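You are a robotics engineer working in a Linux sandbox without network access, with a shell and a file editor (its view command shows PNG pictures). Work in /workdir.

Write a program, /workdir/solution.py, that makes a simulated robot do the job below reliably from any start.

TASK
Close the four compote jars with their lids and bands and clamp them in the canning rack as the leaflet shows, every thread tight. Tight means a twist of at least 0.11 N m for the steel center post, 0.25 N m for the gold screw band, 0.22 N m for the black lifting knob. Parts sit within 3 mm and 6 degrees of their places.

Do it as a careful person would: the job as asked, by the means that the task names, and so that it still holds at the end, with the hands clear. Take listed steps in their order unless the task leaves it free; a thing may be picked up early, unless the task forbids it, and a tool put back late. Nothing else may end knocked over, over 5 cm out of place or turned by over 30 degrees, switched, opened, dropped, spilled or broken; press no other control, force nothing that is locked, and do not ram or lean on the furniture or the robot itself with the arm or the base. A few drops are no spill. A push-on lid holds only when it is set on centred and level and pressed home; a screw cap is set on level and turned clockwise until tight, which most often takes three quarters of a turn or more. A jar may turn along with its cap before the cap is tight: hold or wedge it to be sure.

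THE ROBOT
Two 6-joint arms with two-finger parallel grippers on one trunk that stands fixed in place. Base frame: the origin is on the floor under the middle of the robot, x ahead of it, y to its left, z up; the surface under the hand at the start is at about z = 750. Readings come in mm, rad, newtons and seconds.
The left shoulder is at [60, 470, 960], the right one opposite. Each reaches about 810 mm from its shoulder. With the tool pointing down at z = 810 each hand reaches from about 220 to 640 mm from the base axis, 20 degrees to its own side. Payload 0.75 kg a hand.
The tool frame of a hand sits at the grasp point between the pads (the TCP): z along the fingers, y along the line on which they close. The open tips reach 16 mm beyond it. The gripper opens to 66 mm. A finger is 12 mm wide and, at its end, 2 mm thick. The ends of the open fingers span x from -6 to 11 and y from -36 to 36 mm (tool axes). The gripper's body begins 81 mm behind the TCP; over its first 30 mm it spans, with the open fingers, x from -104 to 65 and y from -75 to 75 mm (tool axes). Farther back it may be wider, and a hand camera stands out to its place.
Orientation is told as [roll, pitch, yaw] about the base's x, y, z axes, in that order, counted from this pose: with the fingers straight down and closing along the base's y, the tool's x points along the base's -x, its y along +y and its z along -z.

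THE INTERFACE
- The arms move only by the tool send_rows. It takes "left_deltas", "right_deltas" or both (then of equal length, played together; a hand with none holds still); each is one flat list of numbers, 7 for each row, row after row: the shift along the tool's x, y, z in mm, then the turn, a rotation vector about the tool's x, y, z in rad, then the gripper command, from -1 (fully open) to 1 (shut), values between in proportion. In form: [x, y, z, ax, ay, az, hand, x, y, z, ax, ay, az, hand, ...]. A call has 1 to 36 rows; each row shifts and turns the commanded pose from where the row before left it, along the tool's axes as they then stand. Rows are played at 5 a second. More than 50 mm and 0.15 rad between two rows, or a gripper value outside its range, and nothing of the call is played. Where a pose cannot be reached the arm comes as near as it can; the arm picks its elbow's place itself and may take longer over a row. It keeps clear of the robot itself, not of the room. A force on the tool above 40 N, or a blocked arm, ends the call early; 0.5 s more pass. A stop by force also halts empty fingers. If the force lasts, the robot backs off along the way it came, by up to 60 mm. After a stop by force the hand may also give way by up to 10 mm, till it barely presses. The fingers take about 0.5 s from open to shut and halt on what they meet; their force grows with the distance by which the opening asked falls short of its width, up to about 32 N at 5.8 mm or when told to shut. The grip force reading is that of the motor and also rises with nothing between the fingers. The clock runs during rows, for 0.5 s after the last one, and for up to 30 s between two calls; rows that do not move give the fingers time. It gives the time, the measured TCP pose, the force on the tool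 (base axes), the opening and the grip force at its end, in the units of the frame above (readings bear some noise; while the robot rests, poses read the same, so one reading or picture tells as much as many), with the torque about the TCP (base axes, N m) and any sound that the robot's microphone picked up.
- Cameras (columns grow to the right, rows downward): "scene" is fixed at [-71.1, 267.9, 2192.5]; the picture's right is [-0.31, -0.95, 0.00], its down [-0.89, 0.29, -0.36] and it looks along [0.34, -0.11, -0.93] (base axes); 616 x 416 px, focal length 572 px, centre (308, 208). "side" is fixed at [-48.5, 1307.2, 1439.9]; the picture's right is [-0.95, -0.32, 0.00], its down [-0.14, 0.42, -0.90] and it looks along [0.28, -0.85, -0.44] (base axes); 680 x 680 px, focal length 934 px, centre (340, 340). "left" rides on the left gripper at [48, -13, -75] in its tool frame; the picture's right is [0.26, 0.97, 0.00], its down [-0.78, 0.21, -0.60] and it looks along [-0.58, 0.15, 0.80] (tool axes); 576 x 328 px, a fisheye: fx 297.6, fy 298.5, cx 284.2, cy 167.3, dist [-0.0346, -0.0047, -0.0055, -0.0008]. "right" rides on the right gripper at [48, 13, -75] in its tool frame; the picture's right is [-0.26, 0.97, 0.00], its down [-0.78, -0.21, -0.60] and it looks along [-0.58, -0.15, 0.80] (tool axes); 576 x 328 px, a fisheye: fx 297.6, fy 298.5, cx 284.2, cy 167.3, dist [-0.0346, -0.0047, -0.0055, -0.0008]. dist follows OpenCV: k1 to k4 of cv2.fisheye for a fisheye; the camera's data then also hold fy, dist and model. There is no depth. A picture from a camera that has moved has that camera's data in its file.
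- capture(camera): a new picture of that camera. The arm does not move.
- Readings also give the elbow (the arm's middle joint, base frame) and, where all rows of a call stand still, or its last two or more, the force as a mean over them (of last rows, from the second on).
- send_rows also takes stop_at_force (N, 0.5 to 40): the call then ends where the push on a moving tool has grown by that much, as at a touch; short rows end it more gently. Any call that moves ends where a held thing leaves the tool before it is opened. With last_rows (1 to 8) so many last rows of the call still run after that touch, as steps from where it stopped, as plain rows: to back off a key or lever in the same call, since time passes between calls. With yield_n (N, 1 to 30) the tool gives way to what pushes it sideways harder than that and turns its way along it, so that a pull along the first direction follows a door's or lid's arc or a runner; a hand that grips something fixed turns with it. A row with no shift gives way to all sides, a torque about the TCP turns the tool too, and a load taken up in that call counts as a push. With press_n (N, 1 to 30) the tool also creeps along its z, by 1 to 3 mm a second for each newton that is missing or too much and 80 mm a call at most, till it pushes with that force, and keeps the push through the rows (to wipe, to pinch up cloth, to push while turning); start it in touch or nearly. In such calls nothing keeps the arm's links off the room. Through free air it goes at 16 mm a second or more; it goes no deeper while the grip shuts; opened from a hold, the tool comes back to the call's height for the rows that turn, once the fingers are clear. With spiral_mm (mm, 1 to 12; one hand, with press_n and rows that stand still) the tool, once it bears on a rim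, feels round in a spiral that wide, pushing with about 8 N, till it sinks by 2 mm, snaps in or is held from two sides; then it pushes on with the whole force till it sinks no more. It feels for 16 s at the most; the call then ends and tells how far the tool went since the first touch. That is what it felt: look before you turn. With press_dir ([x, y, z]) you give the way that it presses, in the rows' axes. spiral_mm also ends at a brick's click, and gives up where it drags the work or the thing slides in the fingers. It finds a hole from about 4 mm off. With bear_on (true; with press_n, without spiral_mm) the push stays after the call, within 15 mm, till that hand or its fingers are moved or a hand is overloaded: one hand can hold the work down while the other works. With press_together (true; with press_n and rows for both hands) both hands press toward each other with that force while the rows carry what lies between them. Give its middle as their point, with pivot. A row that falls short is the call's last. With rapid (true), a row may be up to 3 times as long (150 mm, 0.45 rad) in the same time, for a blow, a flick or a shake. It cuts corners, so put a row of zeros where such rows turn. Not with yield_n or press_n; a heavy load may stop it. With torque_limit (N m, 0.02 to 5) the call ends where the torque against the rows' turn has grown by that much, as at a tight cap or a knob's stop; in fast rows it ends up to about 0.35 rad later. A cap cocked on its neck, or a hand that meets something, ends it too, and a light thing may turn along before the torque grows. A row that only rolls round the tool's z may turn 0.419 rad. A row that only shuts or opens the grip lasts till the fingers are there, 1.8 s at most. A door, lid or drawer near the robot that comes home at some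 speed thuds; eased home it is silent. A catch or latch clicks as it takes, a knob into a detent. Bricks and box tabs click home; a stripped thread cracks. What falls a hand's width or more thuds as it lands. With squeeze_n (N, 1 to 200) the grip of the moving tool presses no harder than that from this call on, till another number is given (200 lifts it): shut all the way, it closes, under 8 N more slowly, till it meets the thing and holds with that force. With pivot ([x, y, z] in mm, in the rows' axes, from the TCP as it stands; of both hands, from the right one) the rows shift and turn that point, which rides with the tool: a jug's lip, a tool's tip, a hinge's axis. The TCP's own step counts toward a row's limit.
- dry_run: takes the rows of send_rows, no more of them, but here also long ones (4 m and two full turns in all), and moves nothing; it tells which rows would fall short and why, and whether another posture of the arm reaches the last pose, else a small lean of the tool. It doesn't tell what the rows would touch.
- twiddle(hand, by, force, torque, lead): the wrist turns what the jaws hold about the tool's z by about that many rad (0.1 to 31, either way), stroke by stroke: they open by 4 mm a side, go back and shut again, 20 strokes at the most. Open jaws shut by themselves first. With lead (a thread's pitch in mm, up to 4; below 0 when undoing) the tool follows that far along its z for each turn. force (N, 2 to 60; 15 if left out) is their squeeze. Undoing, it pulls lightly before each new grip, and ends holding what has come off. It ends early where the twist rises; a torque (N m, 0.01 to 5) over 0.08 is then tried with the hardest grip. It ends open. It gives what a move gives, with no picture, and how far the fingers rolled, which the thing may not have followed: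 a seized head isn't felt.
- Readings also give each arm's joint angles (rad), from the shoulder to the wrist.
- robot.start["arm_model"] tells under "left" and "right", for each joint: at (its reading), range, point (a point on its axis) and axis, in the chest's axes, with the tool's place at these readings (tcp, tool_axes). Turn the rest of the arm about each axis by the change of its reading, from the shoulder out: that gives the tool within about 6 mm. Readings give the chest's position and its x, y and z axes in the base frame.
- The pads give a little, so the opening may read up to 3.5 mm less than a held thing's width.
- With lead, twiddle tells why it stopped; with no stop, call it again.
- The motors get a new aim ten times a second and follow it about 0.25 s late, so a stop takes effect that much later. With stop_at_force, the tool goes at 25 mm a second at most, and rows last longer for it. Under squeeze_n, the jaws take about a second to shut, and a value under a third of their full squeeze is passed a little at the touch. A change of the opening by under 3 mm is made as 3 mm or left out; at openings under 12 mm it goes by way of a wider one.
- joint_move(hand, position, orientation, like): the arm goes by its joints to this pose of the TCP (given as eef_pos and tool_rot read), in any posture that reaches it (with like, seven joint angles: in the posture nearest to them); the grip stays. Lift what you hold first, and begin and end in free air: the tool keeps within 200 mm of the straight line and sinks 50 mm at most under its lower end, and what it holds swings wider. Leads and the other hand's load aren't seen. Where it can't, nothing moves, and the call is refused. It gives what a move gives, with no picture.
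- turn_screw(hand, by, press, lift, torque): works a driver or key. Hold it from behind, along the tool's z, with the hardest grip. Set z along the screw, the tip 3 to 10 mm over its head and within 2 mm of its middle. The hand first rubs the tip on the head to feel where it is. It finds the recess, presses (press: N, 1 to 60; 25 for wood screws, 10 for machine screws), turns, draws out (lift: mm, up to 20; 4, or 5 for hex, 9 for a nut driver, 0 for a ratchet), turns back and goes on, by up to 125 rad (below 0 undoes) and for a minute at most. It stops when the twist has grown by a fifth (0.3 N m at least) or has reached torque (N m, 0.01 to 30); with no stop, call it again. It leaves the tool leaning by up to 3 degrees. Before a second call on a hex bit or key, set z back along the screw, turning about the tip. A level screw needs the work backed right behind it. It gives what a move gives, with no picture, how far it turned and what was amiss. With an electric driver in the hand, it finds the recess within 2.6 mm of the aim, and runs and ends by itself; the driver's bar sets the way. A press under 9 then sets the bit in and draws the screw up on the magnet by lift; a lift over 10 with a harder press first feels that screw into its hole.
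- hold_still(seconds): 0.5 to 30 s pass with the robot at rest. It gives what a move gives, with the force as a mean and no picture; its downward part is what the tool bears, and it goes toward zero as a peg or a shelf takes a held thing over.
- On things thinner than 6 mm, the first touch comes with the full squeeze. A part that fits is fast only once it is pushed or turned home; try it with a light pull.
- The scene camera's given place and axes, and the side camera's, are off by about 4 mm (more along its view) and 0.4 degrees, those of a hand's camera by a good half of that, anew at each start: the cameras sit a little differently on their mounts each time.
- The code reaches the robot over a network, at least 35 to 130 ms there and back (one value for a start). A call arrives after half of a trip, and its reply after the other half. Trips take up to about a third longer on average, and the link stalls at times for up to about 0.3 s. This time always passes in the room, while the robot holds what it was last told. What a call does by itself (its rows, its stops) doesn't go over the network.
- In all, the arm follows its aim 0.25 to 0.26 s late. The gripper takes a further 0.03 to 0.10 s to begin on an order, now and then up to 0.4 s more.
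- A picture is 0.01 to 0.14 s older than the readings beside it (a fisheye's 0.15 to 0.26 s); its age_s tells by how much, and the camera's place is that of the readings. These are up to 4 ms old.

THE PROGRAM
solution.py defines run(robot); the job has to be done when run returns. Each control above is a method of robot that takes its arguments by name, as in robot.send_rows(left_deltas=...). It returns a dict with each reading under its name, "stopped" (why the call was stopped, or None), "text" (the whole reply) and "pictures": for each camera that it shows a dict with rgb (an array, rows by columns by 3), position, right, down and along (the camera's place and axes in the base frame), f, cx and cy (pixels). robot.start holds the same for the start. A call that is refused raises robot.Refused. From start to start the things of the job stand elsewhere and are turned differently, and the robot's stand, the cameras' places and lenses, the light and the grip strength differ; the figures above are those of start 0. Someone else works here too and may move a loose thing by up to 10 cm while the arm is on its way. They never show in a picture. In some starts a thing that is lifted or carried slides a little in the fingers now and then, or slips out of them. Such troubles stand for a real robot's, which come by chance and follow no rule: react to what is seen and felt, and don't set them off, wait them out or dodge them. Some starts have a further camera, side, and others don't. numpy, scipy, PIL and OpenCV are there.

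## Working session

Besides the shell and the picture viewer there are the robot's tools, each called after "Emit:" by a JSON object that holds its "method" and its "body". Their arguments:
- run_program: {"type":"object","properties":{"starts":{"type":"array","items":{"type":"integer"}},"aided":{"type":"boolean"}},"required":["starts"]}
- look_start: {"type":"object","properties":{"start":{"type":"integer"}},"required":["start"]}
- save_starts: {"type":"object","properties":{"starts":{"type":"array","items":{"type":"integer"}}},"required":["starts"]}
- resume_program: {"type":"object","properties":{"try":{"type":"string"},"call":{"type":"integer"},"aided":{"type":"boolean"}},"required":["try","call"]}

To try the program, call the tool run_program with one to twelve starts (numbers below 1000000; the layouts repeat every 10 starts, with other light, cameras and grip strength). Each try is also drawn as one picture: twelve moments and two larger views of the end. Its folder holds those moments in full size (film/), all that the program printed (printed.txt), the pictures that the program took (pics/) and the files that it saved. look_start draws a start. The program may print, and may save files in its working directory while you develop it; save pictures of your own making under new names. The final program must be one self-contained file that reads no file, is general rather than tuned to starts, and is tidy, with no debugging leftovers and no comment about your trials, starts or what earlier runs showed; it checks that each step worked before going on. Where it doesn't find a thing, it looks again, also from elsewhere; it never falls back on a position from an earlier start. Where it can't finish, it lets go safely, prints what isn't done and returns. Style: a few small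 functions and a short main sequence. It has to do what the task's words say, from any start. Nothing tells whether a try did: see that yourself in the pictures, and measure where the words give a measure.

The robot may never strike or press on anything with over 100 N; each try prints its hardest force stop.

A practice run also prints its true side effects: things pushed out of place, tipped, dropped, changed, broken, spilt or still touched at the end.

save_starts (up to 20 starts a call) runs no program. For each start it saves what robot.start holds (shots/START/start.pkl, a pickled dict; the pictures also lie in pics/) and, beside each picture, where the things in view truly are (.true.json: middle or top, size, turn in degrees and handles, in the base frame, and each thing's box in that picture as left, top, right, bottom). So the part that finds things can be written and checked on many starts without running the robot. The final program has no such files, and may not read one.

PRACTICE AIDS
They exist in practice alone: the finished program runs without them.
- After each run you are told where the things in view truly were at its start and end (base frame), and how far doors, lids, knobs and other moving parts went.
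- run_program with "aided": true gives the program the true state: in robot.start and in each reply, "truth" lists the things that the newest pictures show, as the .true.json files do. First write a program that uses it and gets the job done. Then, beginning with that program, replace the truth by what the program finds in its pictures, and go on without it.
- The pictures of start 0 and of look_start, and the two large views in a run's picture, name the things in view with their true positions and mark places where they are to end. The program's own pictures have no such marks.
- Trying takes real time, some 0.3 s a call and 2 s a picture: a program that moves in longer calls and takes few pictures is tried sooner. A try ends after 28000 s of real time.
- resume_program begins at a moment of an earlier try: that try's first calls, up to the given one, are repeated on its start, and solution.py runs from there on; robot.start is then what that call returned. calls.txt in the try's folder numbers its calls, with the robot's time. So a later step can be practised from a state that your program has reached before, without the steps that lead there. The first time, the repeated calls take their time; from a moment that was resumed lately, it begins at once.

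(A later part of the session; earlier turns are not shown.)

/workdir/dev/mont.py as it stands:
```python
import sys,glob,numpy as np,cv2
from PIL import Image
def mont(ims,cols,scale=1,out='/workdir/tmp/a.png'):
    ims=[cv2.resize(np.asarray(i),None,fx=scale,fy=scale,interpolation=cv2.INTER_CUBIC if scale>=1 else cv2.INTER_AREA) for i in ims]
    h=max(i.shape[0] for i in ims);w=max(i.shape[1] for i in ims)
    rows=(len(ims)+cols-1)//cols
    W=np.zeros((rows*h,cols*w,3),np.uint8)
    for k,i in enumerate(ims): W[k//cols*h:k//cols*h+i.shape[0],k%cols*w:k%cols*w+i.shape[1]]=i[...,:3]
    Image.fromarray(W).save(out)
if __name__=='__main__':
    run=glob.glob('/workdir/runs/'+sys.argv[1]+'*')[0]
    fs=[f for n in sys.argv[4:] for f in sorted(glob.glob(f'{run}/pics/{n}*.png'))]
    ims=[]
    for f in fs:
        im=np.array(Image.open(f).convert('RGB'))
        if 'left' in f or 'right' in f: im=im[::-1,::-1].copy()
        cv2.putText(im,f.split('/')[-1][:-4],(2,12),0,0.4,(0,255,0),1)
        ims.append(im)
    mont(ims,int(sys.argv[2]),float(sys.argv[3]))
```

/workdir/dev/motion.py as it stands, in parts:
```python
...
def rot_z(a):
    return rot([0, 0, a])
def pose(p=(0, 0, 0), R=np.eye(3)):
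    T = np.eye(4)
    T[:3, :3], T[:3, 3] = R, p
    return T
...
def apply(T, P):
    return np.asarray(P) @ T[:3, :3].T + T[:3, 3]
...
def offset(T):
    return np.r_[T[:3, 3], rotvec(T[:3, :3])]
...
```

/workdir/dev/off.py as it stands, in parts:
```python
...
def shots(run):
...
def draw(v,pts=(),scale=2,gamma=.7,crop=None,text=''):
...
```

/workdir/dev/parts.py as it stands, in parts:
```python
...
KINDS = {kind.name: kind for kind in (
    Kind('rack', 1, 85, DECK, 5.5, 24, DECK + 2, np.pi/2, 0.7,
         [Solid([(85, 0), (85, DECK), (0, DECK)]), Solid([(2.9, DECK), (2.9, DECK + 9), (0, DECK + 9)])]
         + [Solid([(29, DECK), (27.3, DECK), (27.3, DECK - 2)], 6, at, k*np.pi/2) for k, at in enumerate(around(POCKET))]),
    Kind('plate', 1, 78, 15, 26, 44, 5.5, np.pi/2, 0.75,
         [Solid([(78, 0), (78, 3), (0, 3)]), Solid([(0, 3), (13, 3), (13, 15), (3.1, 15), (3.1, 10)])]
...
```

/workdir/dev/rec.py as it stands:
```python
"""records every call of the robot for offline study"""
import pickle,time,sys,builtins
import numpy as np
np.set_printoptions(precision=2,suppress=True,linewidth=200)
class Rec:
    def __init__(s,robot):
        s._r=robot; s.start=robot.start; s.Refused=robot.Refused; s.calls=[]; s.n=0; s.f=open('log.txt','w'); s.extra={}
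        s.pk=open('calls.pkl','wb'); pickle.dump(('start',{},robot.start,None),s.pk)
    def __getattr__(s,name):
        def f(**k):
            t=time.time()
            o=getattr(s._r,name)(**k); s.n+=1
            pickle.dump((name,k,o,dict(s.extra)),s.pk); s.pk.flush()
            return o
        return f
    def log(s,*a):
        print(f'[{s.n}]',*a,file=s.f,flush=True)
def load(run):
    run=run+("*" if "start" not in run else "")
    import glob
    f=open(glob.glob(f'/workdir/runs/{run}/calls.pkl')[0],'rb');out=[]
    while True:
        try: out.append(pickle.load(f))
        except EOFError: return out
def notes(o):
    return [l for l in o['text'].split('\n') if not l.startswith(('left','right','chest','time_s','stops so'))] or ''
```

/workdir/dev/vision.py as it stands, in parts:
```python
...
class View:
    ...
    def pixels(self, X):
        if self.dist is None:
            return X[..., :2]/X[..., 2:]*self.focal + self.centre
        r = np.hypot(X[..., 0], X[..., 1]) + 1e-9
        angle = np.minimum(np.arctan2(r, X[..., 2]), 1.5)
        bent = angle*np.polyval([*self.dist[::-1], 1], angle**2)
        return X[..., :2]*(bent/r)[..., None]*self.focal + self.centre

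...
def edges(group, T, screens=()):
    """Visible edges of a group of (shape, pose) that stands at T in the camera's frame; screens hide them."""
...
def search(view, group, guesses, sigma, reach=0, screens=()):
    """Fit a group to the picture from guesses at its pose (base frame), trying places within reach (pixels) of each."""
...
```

```bash
cd /workdir; cat > tmp/t20.py <<'E'
import sys; sys.path.insert(0,'dev')
from rec import *
for run in ('009_start1','009_start8'):
    c=load(run)
    for i,(n,k,o,e) in enumerate(c):
        for t in o.get('truth') or []:
            if 'post' in str(t.get('name')) and (n=='capture' or i==0): print(run,i,k.get('camera'),{a:b for a,b in t.items() if a!='box'})
    print(c[-1][2]['text'][-600:])
E
python3 tmp/t20.py | cut -c1-260; cat runs/009_start8/printed.txt | tail -30
```

```text
009_start1 0 None {'name': 'steel center post', 'centre': [328.0, 70.0, 810.0], 'size': [21.0, 18.0, 96.0], 'yaw': -90.0, 'tilt': 0, 'foot_top_z': [762.0, 858.0]}
009_start1 5 scene {'name': 'steel center post', 'centre': [328.0, 70.0, 810.0], 'size': [21.0, 18.0, 96.0], 'yaw': -90.0, 'tilt': 0, 'foot_top_z': [762.0, 858.0]}
009_start1 7 right {'name': 'steel center post', 'centre': [328.0, 70.0, 810.0], 'size': [21.0, 18.0, 96.0], 'yaw': -90.0, 'tilt': 0, 'foot_top_z': [762.0, 858.0]}
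009_start1 9 right {'name': 'steel center post', 'centre': [328.0, 70.0, 810.0], 'size': [21.0, 18.0, 96.0], 'yaw': -90.0, 'tilt': 0, 'foot_top_z': [762.0, 858.0]}
009_start1 11 right {'name': 'steel center post', 'centre': [328.0, 70.0, 810.0], 'size': [21.0, 18.0, 96.0], 'yaw': -90.0, 'tilt': 0, 'foot_top_z': [762.0, 858.0]}
009_start1 13 right {'name': 'steel center post', 'centre': [328.0, 70.0, 810.0], 'size': [21.0, 18.0, 96.0], 'yaw': -90.0, 'tilt': 0, 'foot_top_z': [762.0, 858.0]}
009_start1 16 left {'name': 'steel center post', 'centre': [328.0, 70.0, 810.0], 'size': [21.0, 18.0, 96.0], 'yaw': -90.0, 'tilt': 0, 'foot_top_z': [762.0, 858.0]}
009_start1 18 left {'name': 'steel center post', 'centre': [328.0, 70.0, 810.0], 'size': [21.0, 18.0, 96.0], 'yaw': -90.0, 'tilt': 0, 'foot_top_z': [762.0, 858.0]}
009_start1 20 left {'name': 'steel center post', 'centre': [328.0, 70.0, 810.0], 'size': [21.0, 18.0, 96.0], 'yaw': -90.0, 'tilt': 0, 'foot_top_z': [762.0, 858.0]}
009_start1 22 left {'name': 'steel center post', 'centre': [328.0, 70.0, 810.0], 'size': [21.0, 18.0, 96.0], 'yaw': -90.0, 'tilt': 0, 'foot_top_z': [762.0, 858.0]}
009_start1 25 scene {'name': 'steel center post', 'centre': [328.0, 70.0, 810.0], 'size': [21.0, 18.0, 96.0], 'yaw': -90.0, 'tilt': 0, 'foot_top_z': [762.0, 858.0]}
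009_start1 26 scene {'name': 'steel center post', 'centre': [328.0, 70.0, 810.0], 'size': [21.0, 18.0, 96.0], 'yaw': -90.0, 'tilt': 0, 'foot_top_z': [762.0, 858.0]}
009_start1 28 left {'name': 'steel center post', 'centre': [328.0, 70.0, 810.0], 'size': [21.0, 18.0, 96.0], 'yaw': -90.0, 'tilt': 0, 'foot_top_z': [762.0, 858.0]}
009_start1 30 left {'name': 'steel center post', 'centre': [328.0, 70.0, 810.0], 'size': [21.0, 18.0, 96.0], 'yaw': -90.0, 'tilt': 0, 'foot_top_z': [762.0, 858.0]}
009_start1 44 left {'name': 'steel center post', 'centre': [467.0, 130.0, 870.0], 'size': [21.0, 18.0, 96.0], 'yaw': 29.0, 'tilt': 0, 'foot_top_z': [822.0, 919.0]}
009_start1 53 left {'name': 'steel center post', 'centre': [469.0, 130.0, 842.0], 'size': [21.0, 18.0, 96.0], 'yaw': 30.0, 'tilt': 1, 'foot_top_z': [793.0, 890.0]}
009_start1 62 left {'name': 'steel center post', 'centre': [468.0, 130.0, 833.0], 'size': [21.0, 18.0, 96.0], 'yaw': 29.0, 'tilt': 0, 'foot_top_z': [785.0, 882.0]}
009_start1 83 left {'name': 'steel center post', 'centre': [469.0, 130.0, 833.0], 'size': [21.0, 18.0, 96.0], 'yaw': 104.0, 'tilt': 0, 'foot_top_z': [784.0, 881.0]}
009_start1 87 left {'name': 'steel center post', 'centre': [469.0, 130.0, 833.0], 'size': [21.0, 18.0, 96.0], 'yaw': 103.0, 'tilt': 0, 'foot_top_z': [784.0, 881.0]}
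009_start1 111 left {'name': 'steel center post', 'centre': [469.0, 129.0, 832.0], 'size': [21.0, 18.0, 96.0], 'yaw': 163.0, 'tilt': 0, 'foot_top_z': [784.0, 880.0]}
009_start1 115 left {'name': 'steel center post', 'centre': [469.0, 129.0, 832.0], 'size': [21.0, 18.0, 96.0], 'yaw': 163.0, 'tilt': 0, 'foot_top_z': [784.0, 880.0]}
009_start1 139 left {'name': 'steel center post', 'centre': [469.0, 129.0, 831.0], 'size': [21.0, 18.0, 96.0], 'yaw': -137.0, 'tilt': 0, 'foot_top_z': [783.0, 879.0]}
009_start1 143 left {'name': 'steel center post', 'centre': [469.0, 129.0, 831.0], 'size': [21.0, 18.0, 96.0], 'yaw': -137.0, 'tilt': 0, 'foot_top_z': [783.0, 879.0]}
009_start1 163 left {'name': 'steel center post', 'centre': [470.0, 132.0, 830.0], 'size': [21.0, 18.0, 96.0], 'yaw': 27.0, 'tilt': 0, 'foot_top_z': [782.0, 879.0]}
r_gap: 33.6
left_finger_force: 0.0
left_joint angles: [-0.559, -0.272, 0.0, 1.97, -0.061, 1.445, -0.059]
left_elbow: [40.1, 457.9, 1265.0]
right_eef_pos: [297.5, -627.3, 1033.6]
right_tool_rot: [-0.056, -0.023, -0.532]
right_force: [-0.3, -0.1, 0.5]
right_moment: [0.02, 0.0, -0.01]
right_finger_gap: 66.1
right_finger_force: 0.0
right_joint angles: [-0.546, -0.257, 0.0, 1.934, -0.056, 1.442, -0.007]
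right_elbow: [44.0, -459.9, 1265.0]
left joints allow a turn about the tool's z of: [2.967, -2.967]
chest position: [0.0, -0.0, 960.0]
chest axes: [[1.0, 0.0, 0.0], [0.0, 1.0, 0.0], [0.0, 0.0, 1.0]]
009_start8 0 None {'name': 'steel center post', 'centre': [378.0, 120.0, 810.0], 'size': [21.0, 18.0, 96.0], 'yaw': -90.0, 'tilt': 0, 'foot_top_z': [762.0, 858.0]}
009_start8 5 scene {'name': 'steel center post', 'centre': [378.0, 120.0, 810.0], 'size': [21.0, 18.0, 96.0], 'yaw': -90.0, 'tilt': 0, 'foot_top_z': [762.0, 858.0]}
009_start8 7 right {'name': 'steel center post', 'centre': [378.0, 120.0, 810.0], 'size': [21.0, 18.0, 96.0], 'yaw': -90.0, 'tilt': 0, 'foot_top_z': [762.0, 858.0]}
009_start8 9 right {'name': 'steel center post', 'centre': [378.0, 120.0, 810.0], 'size': [21.0, 18.0, 96.0], 'yaw': -90.0, 'tilt': 0, 'foot_top_z': [762.0, 858.0]}
009_start8 11 right {'name': 'steel center post', 'centre': [378.0, 120.0, 810.0], 'size': [21.0, 18.0, 96.0], 'yaw': -90.0, 'tilt': 0, 'foot_top_z': [762.0, 858.0]}
009_start8 13 right {'name': 'steel center post', 'centre': [378.0, 120.0, 810.0], 'size': [21.0, 18.0, 96.0], 'yaw': -90.0, 'tilt': 0, 'foot_top_z': [762.0, 858.0]}
009_start8 16 left {'name': 'steel center post', 'centre': [378.0, 120.0, 810.0], 'size': [21.0, 18.0, 96.0], 'yaw': -90.0, 'tilt': 0, 'foot_top_z': [762.0, 858.0]}
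009_start8 18 left {'name': 'steel center post', 'centre': [378.0, 120.0, 810.0], 'size': [21.0, 18.0, 96.0], 'yaw': -90.0, 'tilt': 0, 'foot_top_z': [762.0, 858.0]}
009_start8 20 left {'name': 'steel center post', 'centre': [378.0, 120.0, 810.0], 'size': [21.0, 18.0, 96.0], 'yaw': -90.0, 'tilt': 0, 'foot_top_z': [762.0, 858.0]}
009_start8 22 left {'name': 'steel center post', 'centre': [378.0, 120.0, 810.0], 'size': [21.0, 18.0, 96.0], 'yaw': -90.0, 'tilt': 0, 'foot_top_z': [762.0, 858.0]}
009_start8 25 scene {'name': 'steel center post', 'centre': [378.0, 120.0, 810.0], 'size': [21.0, 18.0, 96.0], 'yaw': -90.0, 'tilt': 0, 'foot_top_z': [762.0, 858.0]}
009_start8 26 scene {'name': 'steel center post', 'centre': [378.0, 120.0, 810.0], 'size': [21.0, 18.0, 96.0], 'yaw': -90.0, 'tilt': 0, 'foot_top_z': [762.0, 858.0]}
009_start8 28 left {'name': 'steel center post', 'centre': [378.0, 120.0, 810.0], 'size': [21.0, 18.0, 96.0], 'yaw': -90.0, 'tilt': 0, 'foot_top_z': [762.0, 858.0]}
009_start8 30 left {'name': 'steel center post', 'centre': [378.0, 120.0, 810.0], 'size': [21.0, 18.0, 96.0], 'yaw': -90.0, 'tilt': 0, 'foot_top_z': [762.0, 858.0]}
009_start8 38 left {'name': 'steel center post', 'centre': [517.0, 180.0, 876.0], 'size': [21.0, 18.0, 96.0], 'yaw': 44.0, 'tilt': 1, 'foot_top_z': [828.0, 925.0]}
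009_start8 47 left {'name': 'steel center post', 'centre': [519.0, 180.0, 839.0], 'size': [21.0, 18.0, 96.0], 'yaw': 44.0, 'tilt': 1, 'foot_top_z': [791.0, 888.0]}
009_start8 58 left {'name': 'steel center post', 'centre': [518.0, 180.0, 833.0], 'size': [21.0, 18.0, 96.0], 'yaw': 45.0, 'tilt': 0, 'foot_top_z': [785.0, 882.0]}
009_start8 79 left {'name': 'steel center post', 'centre': [516.0, 182.0, 833.0], 'size': [21.0, 18.0, 96.0], 'yaw': 120.0, 'tilt': 0, 'foot_top_z': [784.0, 881.0]}
009_start8 83 left {'name': 'steel center post', 'centre': [516.0, 182.0, 833.0], 'size': [21.0, 18.0, 96.0], 'yaw': 120.0, 'tilt': 0, 'foot_top_z': [784.0, 881.0]}
009_start8 107 left {'name': 'steel center post', 'centre': [515.0, 184.0, 832.0], 'size': [21.0, 18.0, 96.0], 'yaw': -180.0, 'tilt': 0, 'foot_top_z': [784.0, 880.0]}
009_start8 111 left {'name': 'steel center post', 'centre': [515.0, 183.0, 832.0], 'size': [21.0, 18.0, 96.0], 'yaw': -180.0, 'tilt': 0, 'foot_top_z': [784.0, 880.0]}
009_start8 135 left {'name': 'steel center post', 'centre': [517.0, 187.0, 831.0], 'size': [21.0, 18.0, 96.0], 'yaw': -119.0, 'tilt': 0, 'foot_top_z': [783.0, 879.0]}
009_start8 139 left {'name': 'steel center post', 'centre': [514.0, 181.0, 831.0], 'size': [21.0, 18.0, 96.0], 'yaw': -120.0, 'tilt': 0, 'foot_top_z': [783.0, 879.0]}
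1.63]
left_elbow: [268.9, 335.0, 1136.9]
right_eef_pos: [308.9, -622.3, 1035.9]
right_tool_rot: [0.014, -0.091, -0.613]
right_force: [-0.4, 0.0, -0.8]
right_moment: [-0.03, 0.0, 0.0]
right_finger_gap: 66.1
right_finger_force: 0.0
right_joint angles: [-0.555, -0.278, 0.0, 1.948, 0.009, 1.379, 0.054]
right_elbow: [39.0, -457.0, 1264.8]
left joints allow a turn about the tool's z of: [1.396, -4.538]
chest position: [0.2, 0.1, 959.9]
chest axes: [[1.0, 0.0, 0.0], [0.0, 1.0, 0.0], [0.0, 0.0, 1.0]]
stopped in row 1 (left hand): the held thing left the tool; the commanded pose is now the measured one
eback (most recent call last):
  File "solution.py", line 5, in run
    try: main(robot)
         ~~~~^^^^^^^
  File "solution.py", line 22, in main
    log('roll',total,job.standing(seat),'lag',np.degrees(h.aim-h.read),'M',h.moment,'F',h.force,notes(h.reply))
                                                         ~~~~~^~~~~~~
TypeError: unsupported operand type(s) for -: 'NoneType' and 'float'
```

```bash
cd /workdir; cat > dev/fm.py <<'E'
import sys,glob,cv2; sys.path.insert(0,'/workdir/dev')
from mont import mont
run=glob.glob('/workdir/runs/'+sys.argv[1]+'*')[0]
fs=[f for n in sys.argv[4:] for f in sorted(glob.glob(f'{run}/fits/{n}*.jpg'))]
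mont([cv2.imread(f)[...,::-1] for f in fs],int(sys.argv[2]),float(sys.argv[3]))
E
ls runs/009_start1/fits; python3 dev/fm.py 009_start1 2 0.75 0030 0053 0163
```

```text
0007_cal.jpg
0009_cal.jpg
0011_cal.jpg
0013_cal.jpg
0016_cal.jpg
0018_cal.jpg
0020_cal.jpg
0022_cal.jpg
0028_post.jpg
0030_pre.jpg
0044_held.jpg
0044_rack.jpg
0053_held.jpg
0053_rack.jpg
0163_rack.jpg
```

View /workdir/tmp/a.png

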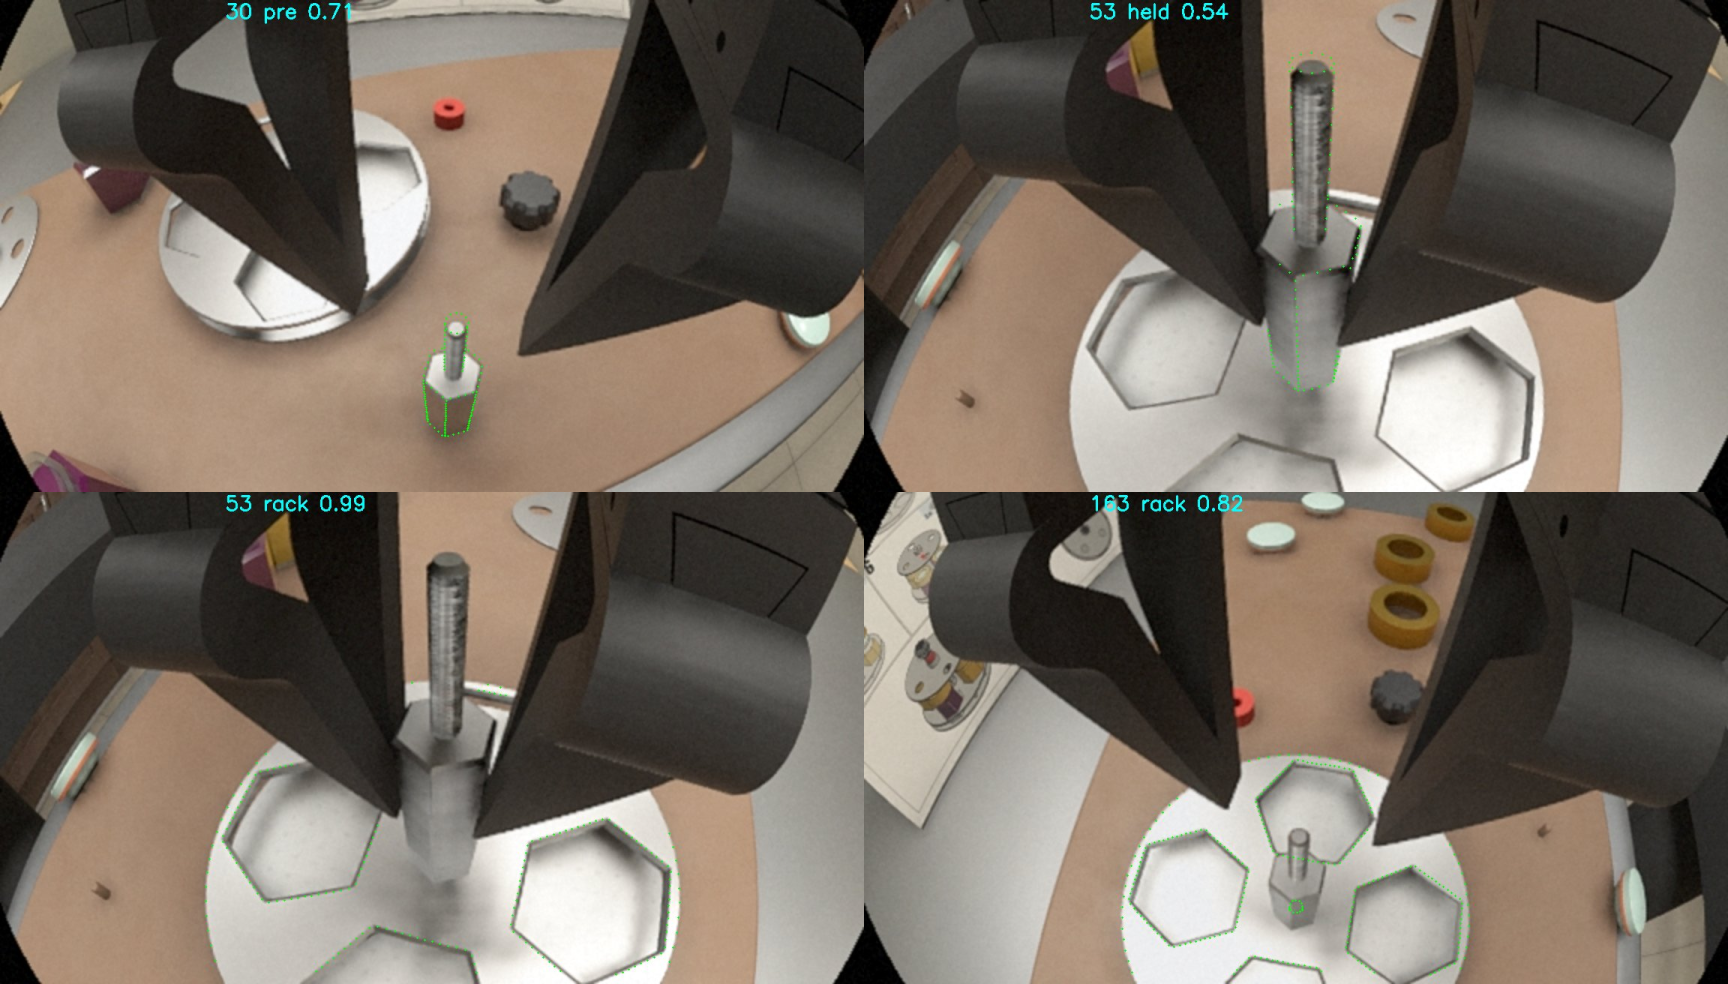

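```bash
cd /workdir; cat > tmp/t21.py <<'E'
import sys; sys.path.insert(0,'dev')
from off import *
ims=[]
S=shots('009_start1')
for v in S[4:8]:
    uv=v.pixels(apply(inv(v.T),[[470,130,785.]]))[0]
    ims.append(draw(v,scale=4,crop=(uv,50),text=str(v.i)))
for run in ('006_start1','006_start11'):
    for v in shots(run):
        for t in v.truth or []:
            if any(k in t['name'] for k in('knob','lid')):
                b=t['box'];w=b[2]-b[0]
                if w>55 and len(ims)<16 and b[0]>5 and b[1]>5 and b[3]<320: ims.append(draw(v,scale=4,crop=(np.array([b[0]+b[2],b[1]+b[3]])/2,50),text=t['name'][:12]+str(v.i)))
mont(ims,4,1)
E
python3 tmp/t21.py
```

```text
Traceback (most recent call last):
  File "/workdir/tmp/t21.py", line 12, in <module>
    b=t['box'];w=b[2]-b[0]
      ~^^^^^^^
KeyError: 'box'
```

View /workdir/tmp/a.png

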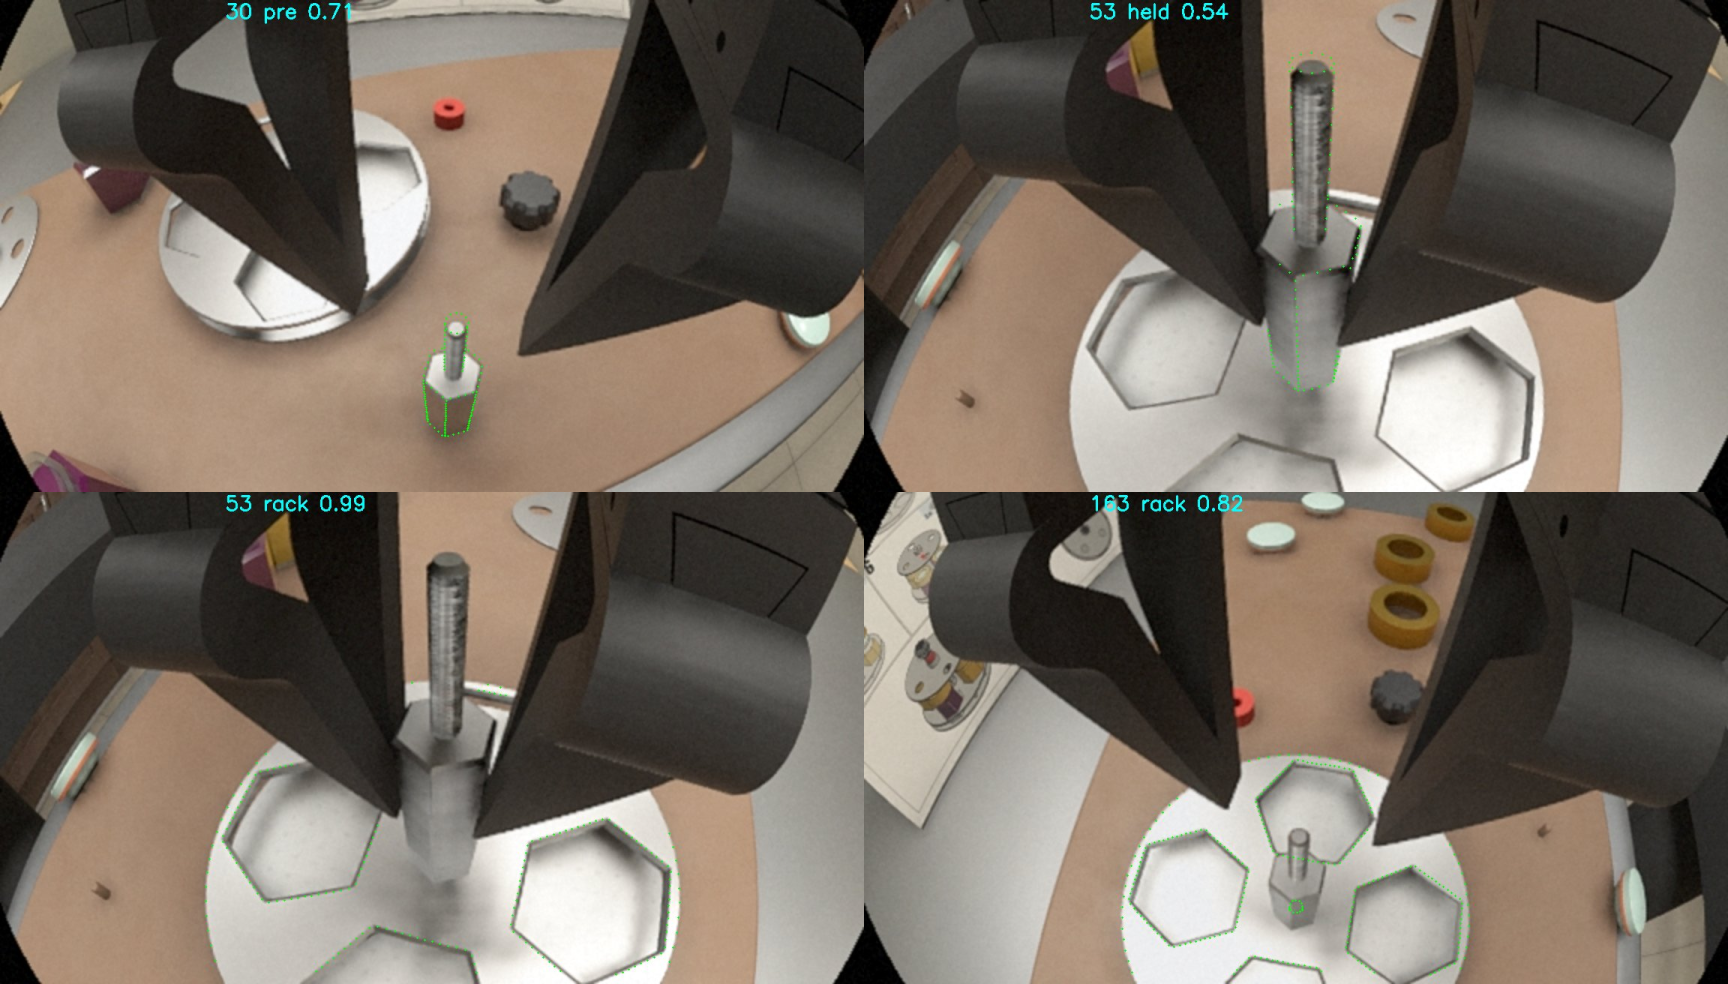

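```bash
cd /workdir; cat > tmp/t21.py <<'E'
import sys; sys.path.insert(0,'dev')
from off import *
ims=[]
S=shots('009_start1')
for v in S[4:8]:
    uv=v.pixels(apply(inv(v.T),[[470,130,785.]]))[0]
    ims.append(draw(v,scale=3,crop=(uv,60),text=str(v.i)))
n={'knob':0,'lid':0}
for run in ('006_start1','006_start11','007_start18'):
    for v in shots(run):
        for t in v.truth or []:
            for k in n:
              if k in t['name']:
                X=apply(inv(v.T),[t['centre']]);uv=v.pixels(X)[0]
                if norm(X)<175 and n[k]<6 and 50<uv[1]<280 and 60<uv[0]<500: n[k]+=1;ims.append(draw(v,scale=3,crop=(uv,60),text=k+str(v.i)))
mont(ims,4,1)
E
python3 tmp/t21.py
```

```text
(no output)
```

View /workdir/tmp/a.png

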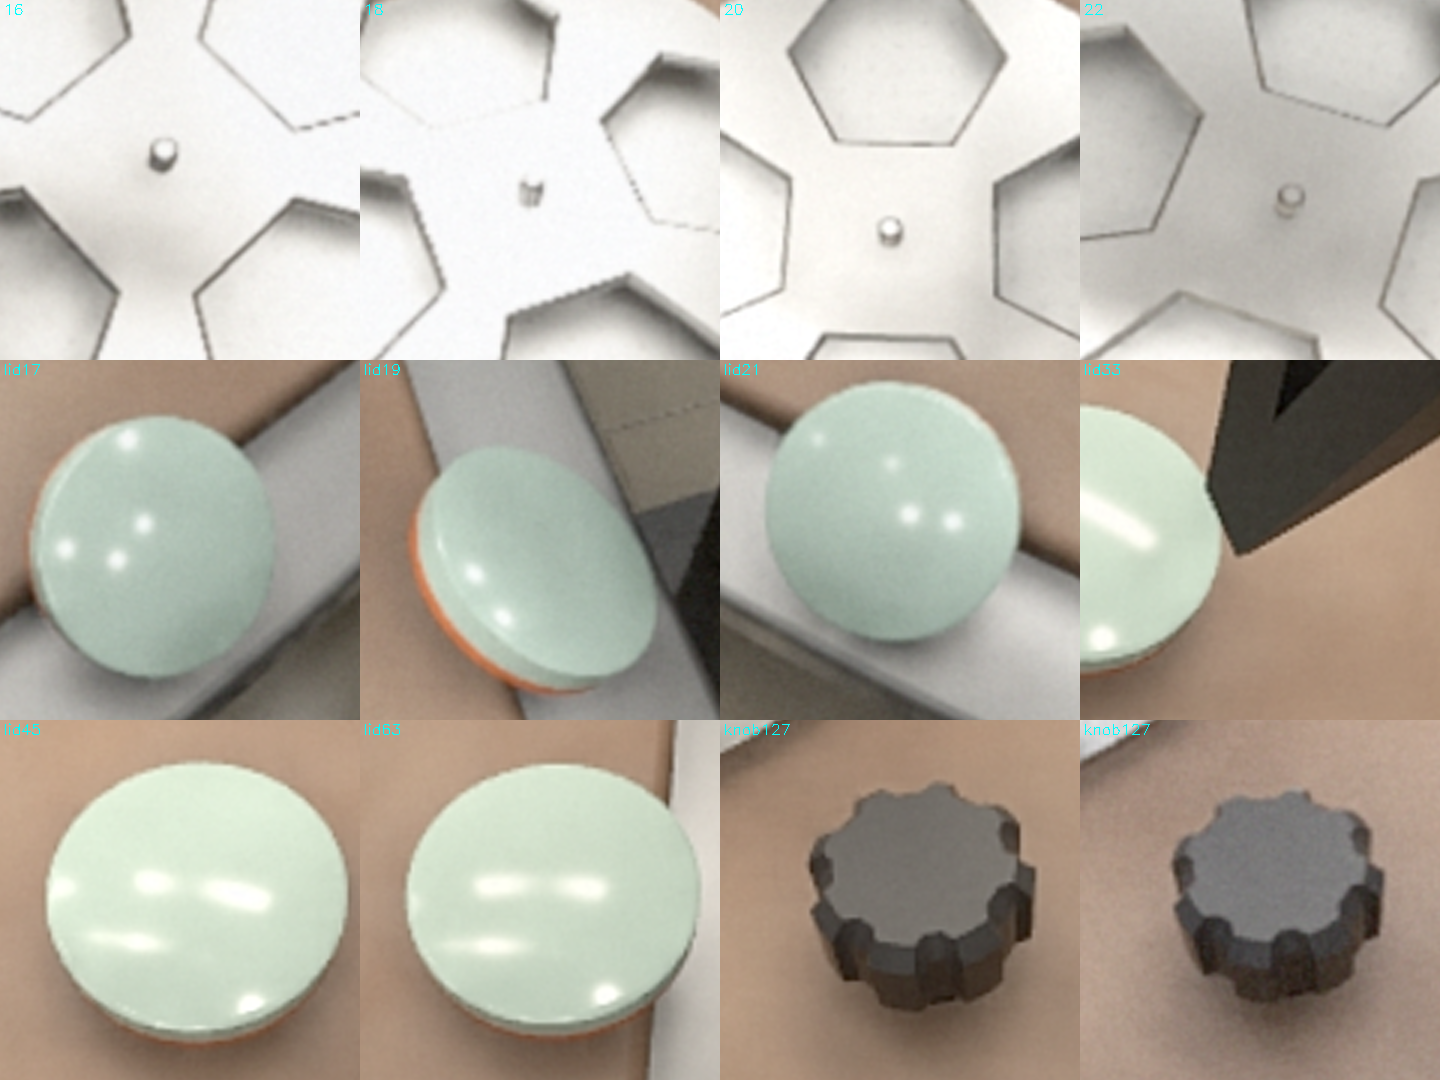

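```bash
cd /workdir; cat > tmp/t22.py <<'E'
import sys; sys.path.insert(0,'dev')
from off import *
R=KINDS['rack'];Pk=KINDS['post']
ims=[]
for run,c in (('009_start1',(470,128)),('009_start8',(517,180))):
  for v in shots(run):
    if v.i<55: continue
    t=[t for t in v.truth if 'post' in t['name']][0]
    f=search(v,[(R.shape,np.eye(4))],[pose([*c,762],rot_z(a)) for a in np.arange(-.3,.31,.05)],[8,8,8,.06,.06,.1],45)
    g=search(v,[(Pk.shape,np.eye(4))],[f.T@pose([0,0,z],rot_z(a)) for z in(17,20,23) for a in np.arange(0,1.04,.15)],[1,1,4,.003,.003,.2],0)
    L=inv(f.T)@g.T
    print(run,v.i,f'{f.share:.2f} {g.share:.2f}',offset(L)*[1,1,1,57,57,57],'true foot',t['centre'][2]-48.2-762,'spread',g.spread[:3],'post in tool',(inv(v.tool)@g.T)[:3,3],'axis at TCP',(inv(v.tool)@f.T@pose([0,0,70]))[:3,3],v.gap)
    if v.i in(163,87,139):
        T=inv(v.T)@g.T;P,D=edges([(Pk.shape,np.eye(4))],T)
        ims.append(draw(v,[(v.pixels(apply(T,P)),(0,255,0))],scale=4,crop=(v.pixels(apply(T,[[0,0,30]]))[0],90),text=str(v.i)))
mont(ims,2,1)
E
python3 tmp/t22.py
```

```text
009_start1 62 0.84 0.55 [-0.01 -0.22 16.99 -0.02 -0.04 -0.82] true foot 22.799999999999955 spread [0.15 0.4  0.34] post in tool [ 0.34 -0.58 56.53] axis at TCP [-1.38  0.16  3.56] 17.5
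009_start1 83 0.55 0.30 [-0.38 -0.04 17.43 -0.05  0.01 11.64] true foot 22.799999999999955 spread [0.38 0.17 0.43] post in tool [-0.83  1.62 55.56] axis at TCP [-1.48 -0.89  3.05] 17.5
009_start1 87 0.81 0.58 [ 0.15 -0.32 17.74  0.   -0.05 12.95] true foot 22.799999999999955 spread [0.09 0.28 0.24] post in tool [ 0.96  0.93 54.31] axis at TCP [-1.27  1.48  2.1 ] 32.5
009_start1 111 0.82 0.53 [ 0.31 -0.04 17.2   0.01 -0.01 13.29] true foot 21.799999999999955 spread [0.46 0.15 0.41] post in tool [ 0.2   1.05 52.94] axis at TCP [-1.22 -0.2   0.17] 17.5
009_start1 115 0.79 0.57 [ 0.08 -0.37 17.23 -0.02 -0.04 11.97] true foot 21.799999999999955 spread [0.1  0.29 0.46] post in tool [ 2.4  -0.17 51.97] axis at TCP [ 0.06  0.39 -0.75] 32.5
009_start1 139 0.85 0.66 [ 0.25 -0.02 18.32  0.04 -0.03 13.1 ] true foot 20.799999999999955 spread [0.23 0.11 0.24] post in tool [ 1.73  1.04 49.4 ] axis at TCP [ 0.11 -0.27 -2.24] 17.5
009_start1 143 0.49 0.33 [ 0.27 -0.61 19.49  0.   -0.03 10.53] true foot 20.799999999999955 spread [0.12 0.23 0.27] post in tool [ 1.66  0.32 51.56] axis at TCP [-2.01 -0.21  1.18] 32.5
009_start1 163 0.82 0.85 [ 0.16  0.19 19.55 -0.04  0.07 -0.46] true foot 19.799999999999955 spread [0.14 0.24 0.93] post in tool [  0.43   3.95 128.42] axis at TCP [ 2.05  2.26 78.02] 33.6
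009_start8 58 0.58 0.24 [ 0.22  0.76 16.78 -0.01  0.03 -3.34] true foot 22.799999999999955 spread [0.3  0.41 0.56] post in tool [-1.67 -1.25 54.41] axis at TCP [-0.11 -3.08  1.24] 17.5
009_start8 79 0.56 0.48 [ 0.6   0.48 23.09  0.07 -0.02 29.02] true foot 22.799999999999955 spread [0.23 0.11 0.35] post in tool [-0.93  0.01 49.93] axis at TCP [ 0.15 -0.45  3.02] 17.5
009_start8 83 0.78 0.63 [-0.06 -0.02 19.56 -0.06  0.08 28.56] true foot 22.799999999999955 spread [0.09 0.21 0.29] post in tool [-5.74  1.71 55.32] axis at TCP [-4.69  1.05  4.9 ] 32.3
009_start8 107 0.55 0.33 [-0.23 -0.35 16.68  0.03  0.01 29.11] true foot 21.799999999999955 spread [0.39 0.15 0.56] post in tool [-7.2   0.62 59.99] axis at TCP [-4.94 -0.54  6.73] 17.5
009_start8 111 0.78 0.65 [ 0.33 -0.42 19.93 -0.02  0.07 30.09] true foot 21.799999999999955 spread [0.1  0.22 0.26] post in tool [-5.24  2.92 56.14] axis at TCP [-4.75  2.34  6.07] 32.3
009_start8 135 0.81 0.71 [ 0.15 -0.1  18.29  0.07 -0.03 29.52] true foot 20.799999999999955 spread [0.22 0.11 0.31] post in tool [-6.02 -0.26 57.3 ] axis at TCP [-4.92  0.06  5.6 ] 17.5
009_start8 139 0.75 0.63 [ 0.39 -0.29 18.97  0.   -0.03 28.8 ] true foot 20.799999999999955 spread [0.1  0.21 0.31] post in tool [-5.86  4.87 60.66] axis at TCP [-4.98  4.27  9.64] 32.3
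```

View /workdir/tmp/a.png

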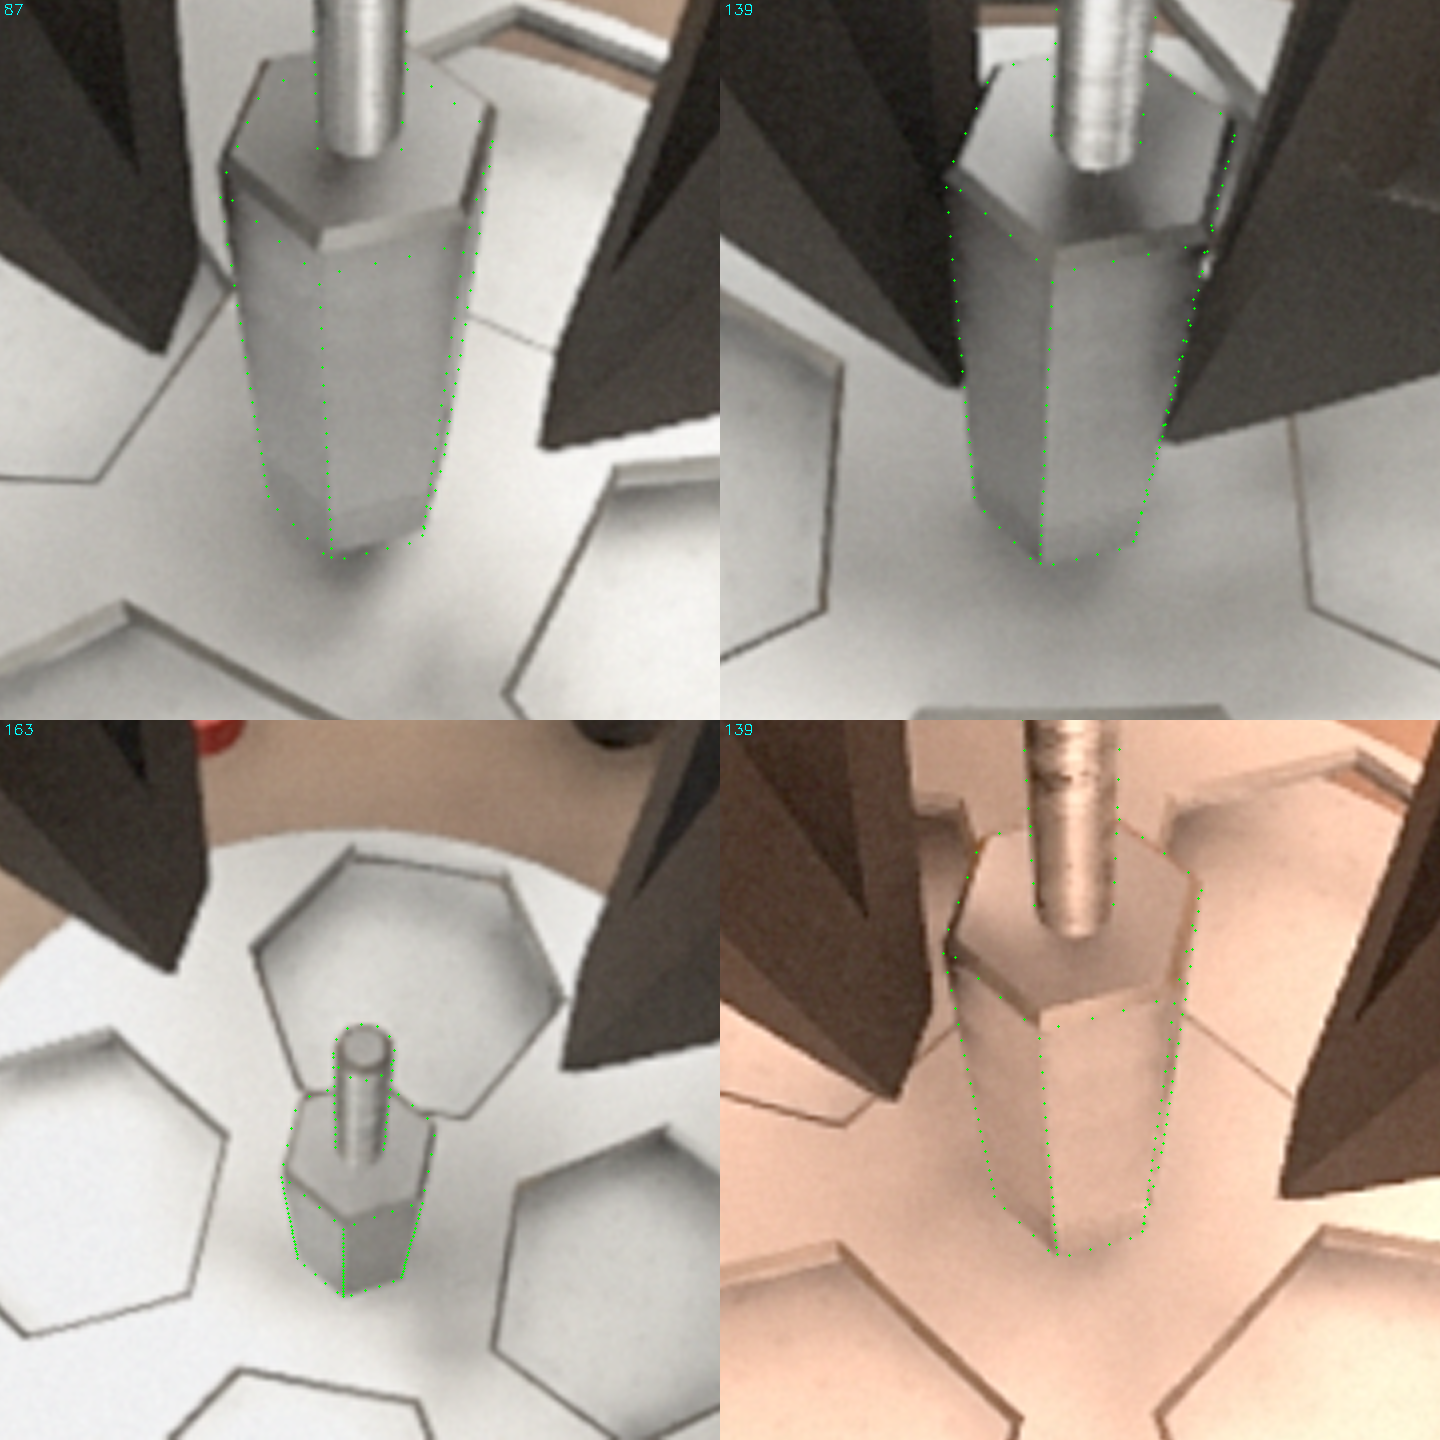

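```bash
cd /workdir; cat > tmp/t23.py <<'E'
import sys; sys.path.insert(0,'dev')
from off import *
R=KINDS['rack']
def kind(n):
    for k in ('band','lid','collar','knob','jar','post','plate'):
        if k in n: return KINDS[k]
def things(v):
    out=[]
    for t in v.truth:
        k=kind(t['name'])
        if k and t['tilt']<1 and k.name not in('jar','knob'):
            out.append((k.shape,pose([*t['centre'][:2],t['foot_top_z'][0]],rot_z(np.radians(t['yaw']+(90 if k.name=='post' else 0))))))
    return out
for run,c in (('009_start1',(470,130)),('009_start8',(520,180))):
  for v in shots(run)[:10]:
    f=search(v,[(R.shape,np.eye(4))],[pose([*c,762],rot_z(a)) for a in np.arange(-.3,.31,.05)],[8,8,8,.06,.06,.1],45)
    g=[(s,pose([-c[0],-c[1],-762])@S) for s,S in things(v)]
    h=search(v,g,[f.T],[3,3,3,.01,.01,.02],0)
    print(run,v.i,len(g),f'{f.share:.2f} {h.share:.2f} {h.count}','rack in things frame',offset(inv(h.T)@f.T)*[1,1,1,57,57,57],h.spread*[1,1,1,57,57,57])
print([ (t['name'],t['size'],t['yaw']) for t in load('009_start1')[0][2]['truth']])
E
python3 tmp/t23.py
```

```text
009_start1 7 9 0.75 0.76 56 rack in things frame [-0.14  0.54  2.16  0.15 -0.19  0.48] [2.62 2.51 1.98 0.31 0.5  0.45]
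009_start1 9 9 0.67 0.78 328 rack in things frame [-1.8  -0.37  0.51 -0.98  0.74 -0.24] [0.11 0.14 0.16 0.04 0.12 0.03]
009_start1 11 9 0.85 0.96 266 rack in things frame [-1.19  0.45  1.32  0.   -0.19 -0.3 ] [0.14 0.17 0.24 0.07 0.22 0.04]
009_start1 13 9 0.97 0.93 185 rack in things frame [-1.31 -0.04  1.01  0.42 -0.13 -0.14] [0.33 0.19 0.66 0.2  0.3  0.1 ]
009_start1 16 9 0.97 0.94 102 rack in things frame [-1.57 -0.2   1.65  0.11  0.09 -0.07] [0.42 0.65 1.01 0.22 0.49 0.13]
009_start1 18 9 0.76 0.82 159 rack in things frame [-1.22 -0.15  1.37 -0.37 -0.21 -0.18] [0.15 0.28 0.24 0.07 0.15 0.06]
009_start1 20 9 0.87 0.78 630 rack in things frame [-1.76  0.06  1.59 -0.43  0.24  0.  ] [0.3  0.41 0.61 0.08 0.1  0.06]
009_start1 22 9 0.88 0.75 338 rack in things frame [-2.11 -0.33  1.18  0.12  0.28 -0.06] [0.23 0.15 0.39 0.07 0.14 0.05]
009_start1 28 9 0.74 0.80 608 rack in things frame [-1.03  0.15  1.69  0.08 -0.25 -0.04] [0.22 0.21 0.44 0.07 0.08 0.03]
009_start1 30 9 0.67 0.26 92 rack in things frame [-0.49 -1.98 -1.35 -0.94 -0.27 -0.04] [0.34 0.19 0.35 0.07 0.14 0.07]
009_start8 7 10 0.52 0.42 202 rack in things frame [-0.59  3.   -1.27 -0.57  0.65  1.63] [0.21 0.25 0.53 0.05 0.18 0.08]
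009_start8 9 10 0.47 0.91 434 rack in things frame [-0.26  3.44 -3.6  -0.81  1.39  0.64] [0.1  0.07 0.19 0.04 0.08 0.03]
009_start8 11 10 0.43 0.86 466 rack in things frame [ 2.36  3.86 -6.34 -1.35  1.37 -0.3 ] [0.2  0.1  0.47 0.1  0.07 0.04]
009_start8 13 10 0.94 0.39 215 rack in things frame [-1.83  2.91  0.68 -0.52 -0.25  0.26] [0.17 0.13 0.48 0.1  0.12 0.05]
009_start8 16 10 0.96 0.87 52 rack in things frame [-0.21 -0.66  0.07  0.04 -0.05 -0.26] [2.09 1.65 1.97 0.52 0.46 0.74]
009_start8 18 10 0.73 0.79 186 rack in things frame [-1.48 -0.21  1.05  0.02 -0.3  -0.05] [0.11 0.18 0.2  0.17 0.14 0.05]
009_start8 20 10 0.86 0.85 583 rack in things frame [-1.75  0.14  1.52 -0.17 -0.13  0.01] [0.26 0.33 0.51 0.07 0.08 0.06]
009_start8 22 10 0.78 0.79 461 rack in things frame [-2.09 -0.21  1.34  0.03  0.36 -0.08] [0.12 0.1  0.15 0.05 0.05 0.03]
009_start8 28 10 0.77 0.83 699 rack in things frame [-1.31  0.13  1.13 -0.08 -0.26 -0.19] [0.09 0.09 0.16 0.03 0.06 0.02]
009_start8 30 10 0.67 0.78 448 rack in things frame [-1.93 -0.08 -0.32 -0.26  1.82 -0.34] [0.09 0.09 0.14 0.04 0.04 0.03]
[('apple compote jar', [50.0, 58.0, 62.0], 81.0), ('glass jar lid', [44.0, 44.0, 14.0], -123.0), ('blueberry compote jar', [50.0, 58.0, 62.0], 95.0), ('glass jar lid', [44.0, 44.0, 14.0], -87.0), ('apple compote jar', [50.0, 58.0, 62.0], 3.0), ('glass jar lid', [44.0, 44.0, 14.0], -26.0), ('blueberry compote jar', [50.0, 58.0, 62.0], -104.0), ('glass jar lid', [44.0, 44.0, 14.0], 74.0), ('hold-down plate', [156.0, 156.0, 15.0], -139.0), ('red collar', [22.0, 22.0, 13.0], -18.0), ('steel center post', [21.0, 18.0, 96.0], -90.0), ('gold screw band', [54.0, 54.0, 21.0], -105.0), ('gold screw band', [54.0, 54.0, 21.0], 0.0), ('gold screw band', [54.0, 54.0, 21.0], -90.0), ('gold screw band', [54.0, 54.0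, 21.0], 25.0), ('black lifting knob', [34.0, 34.0, 25.0], 0.0)]
```

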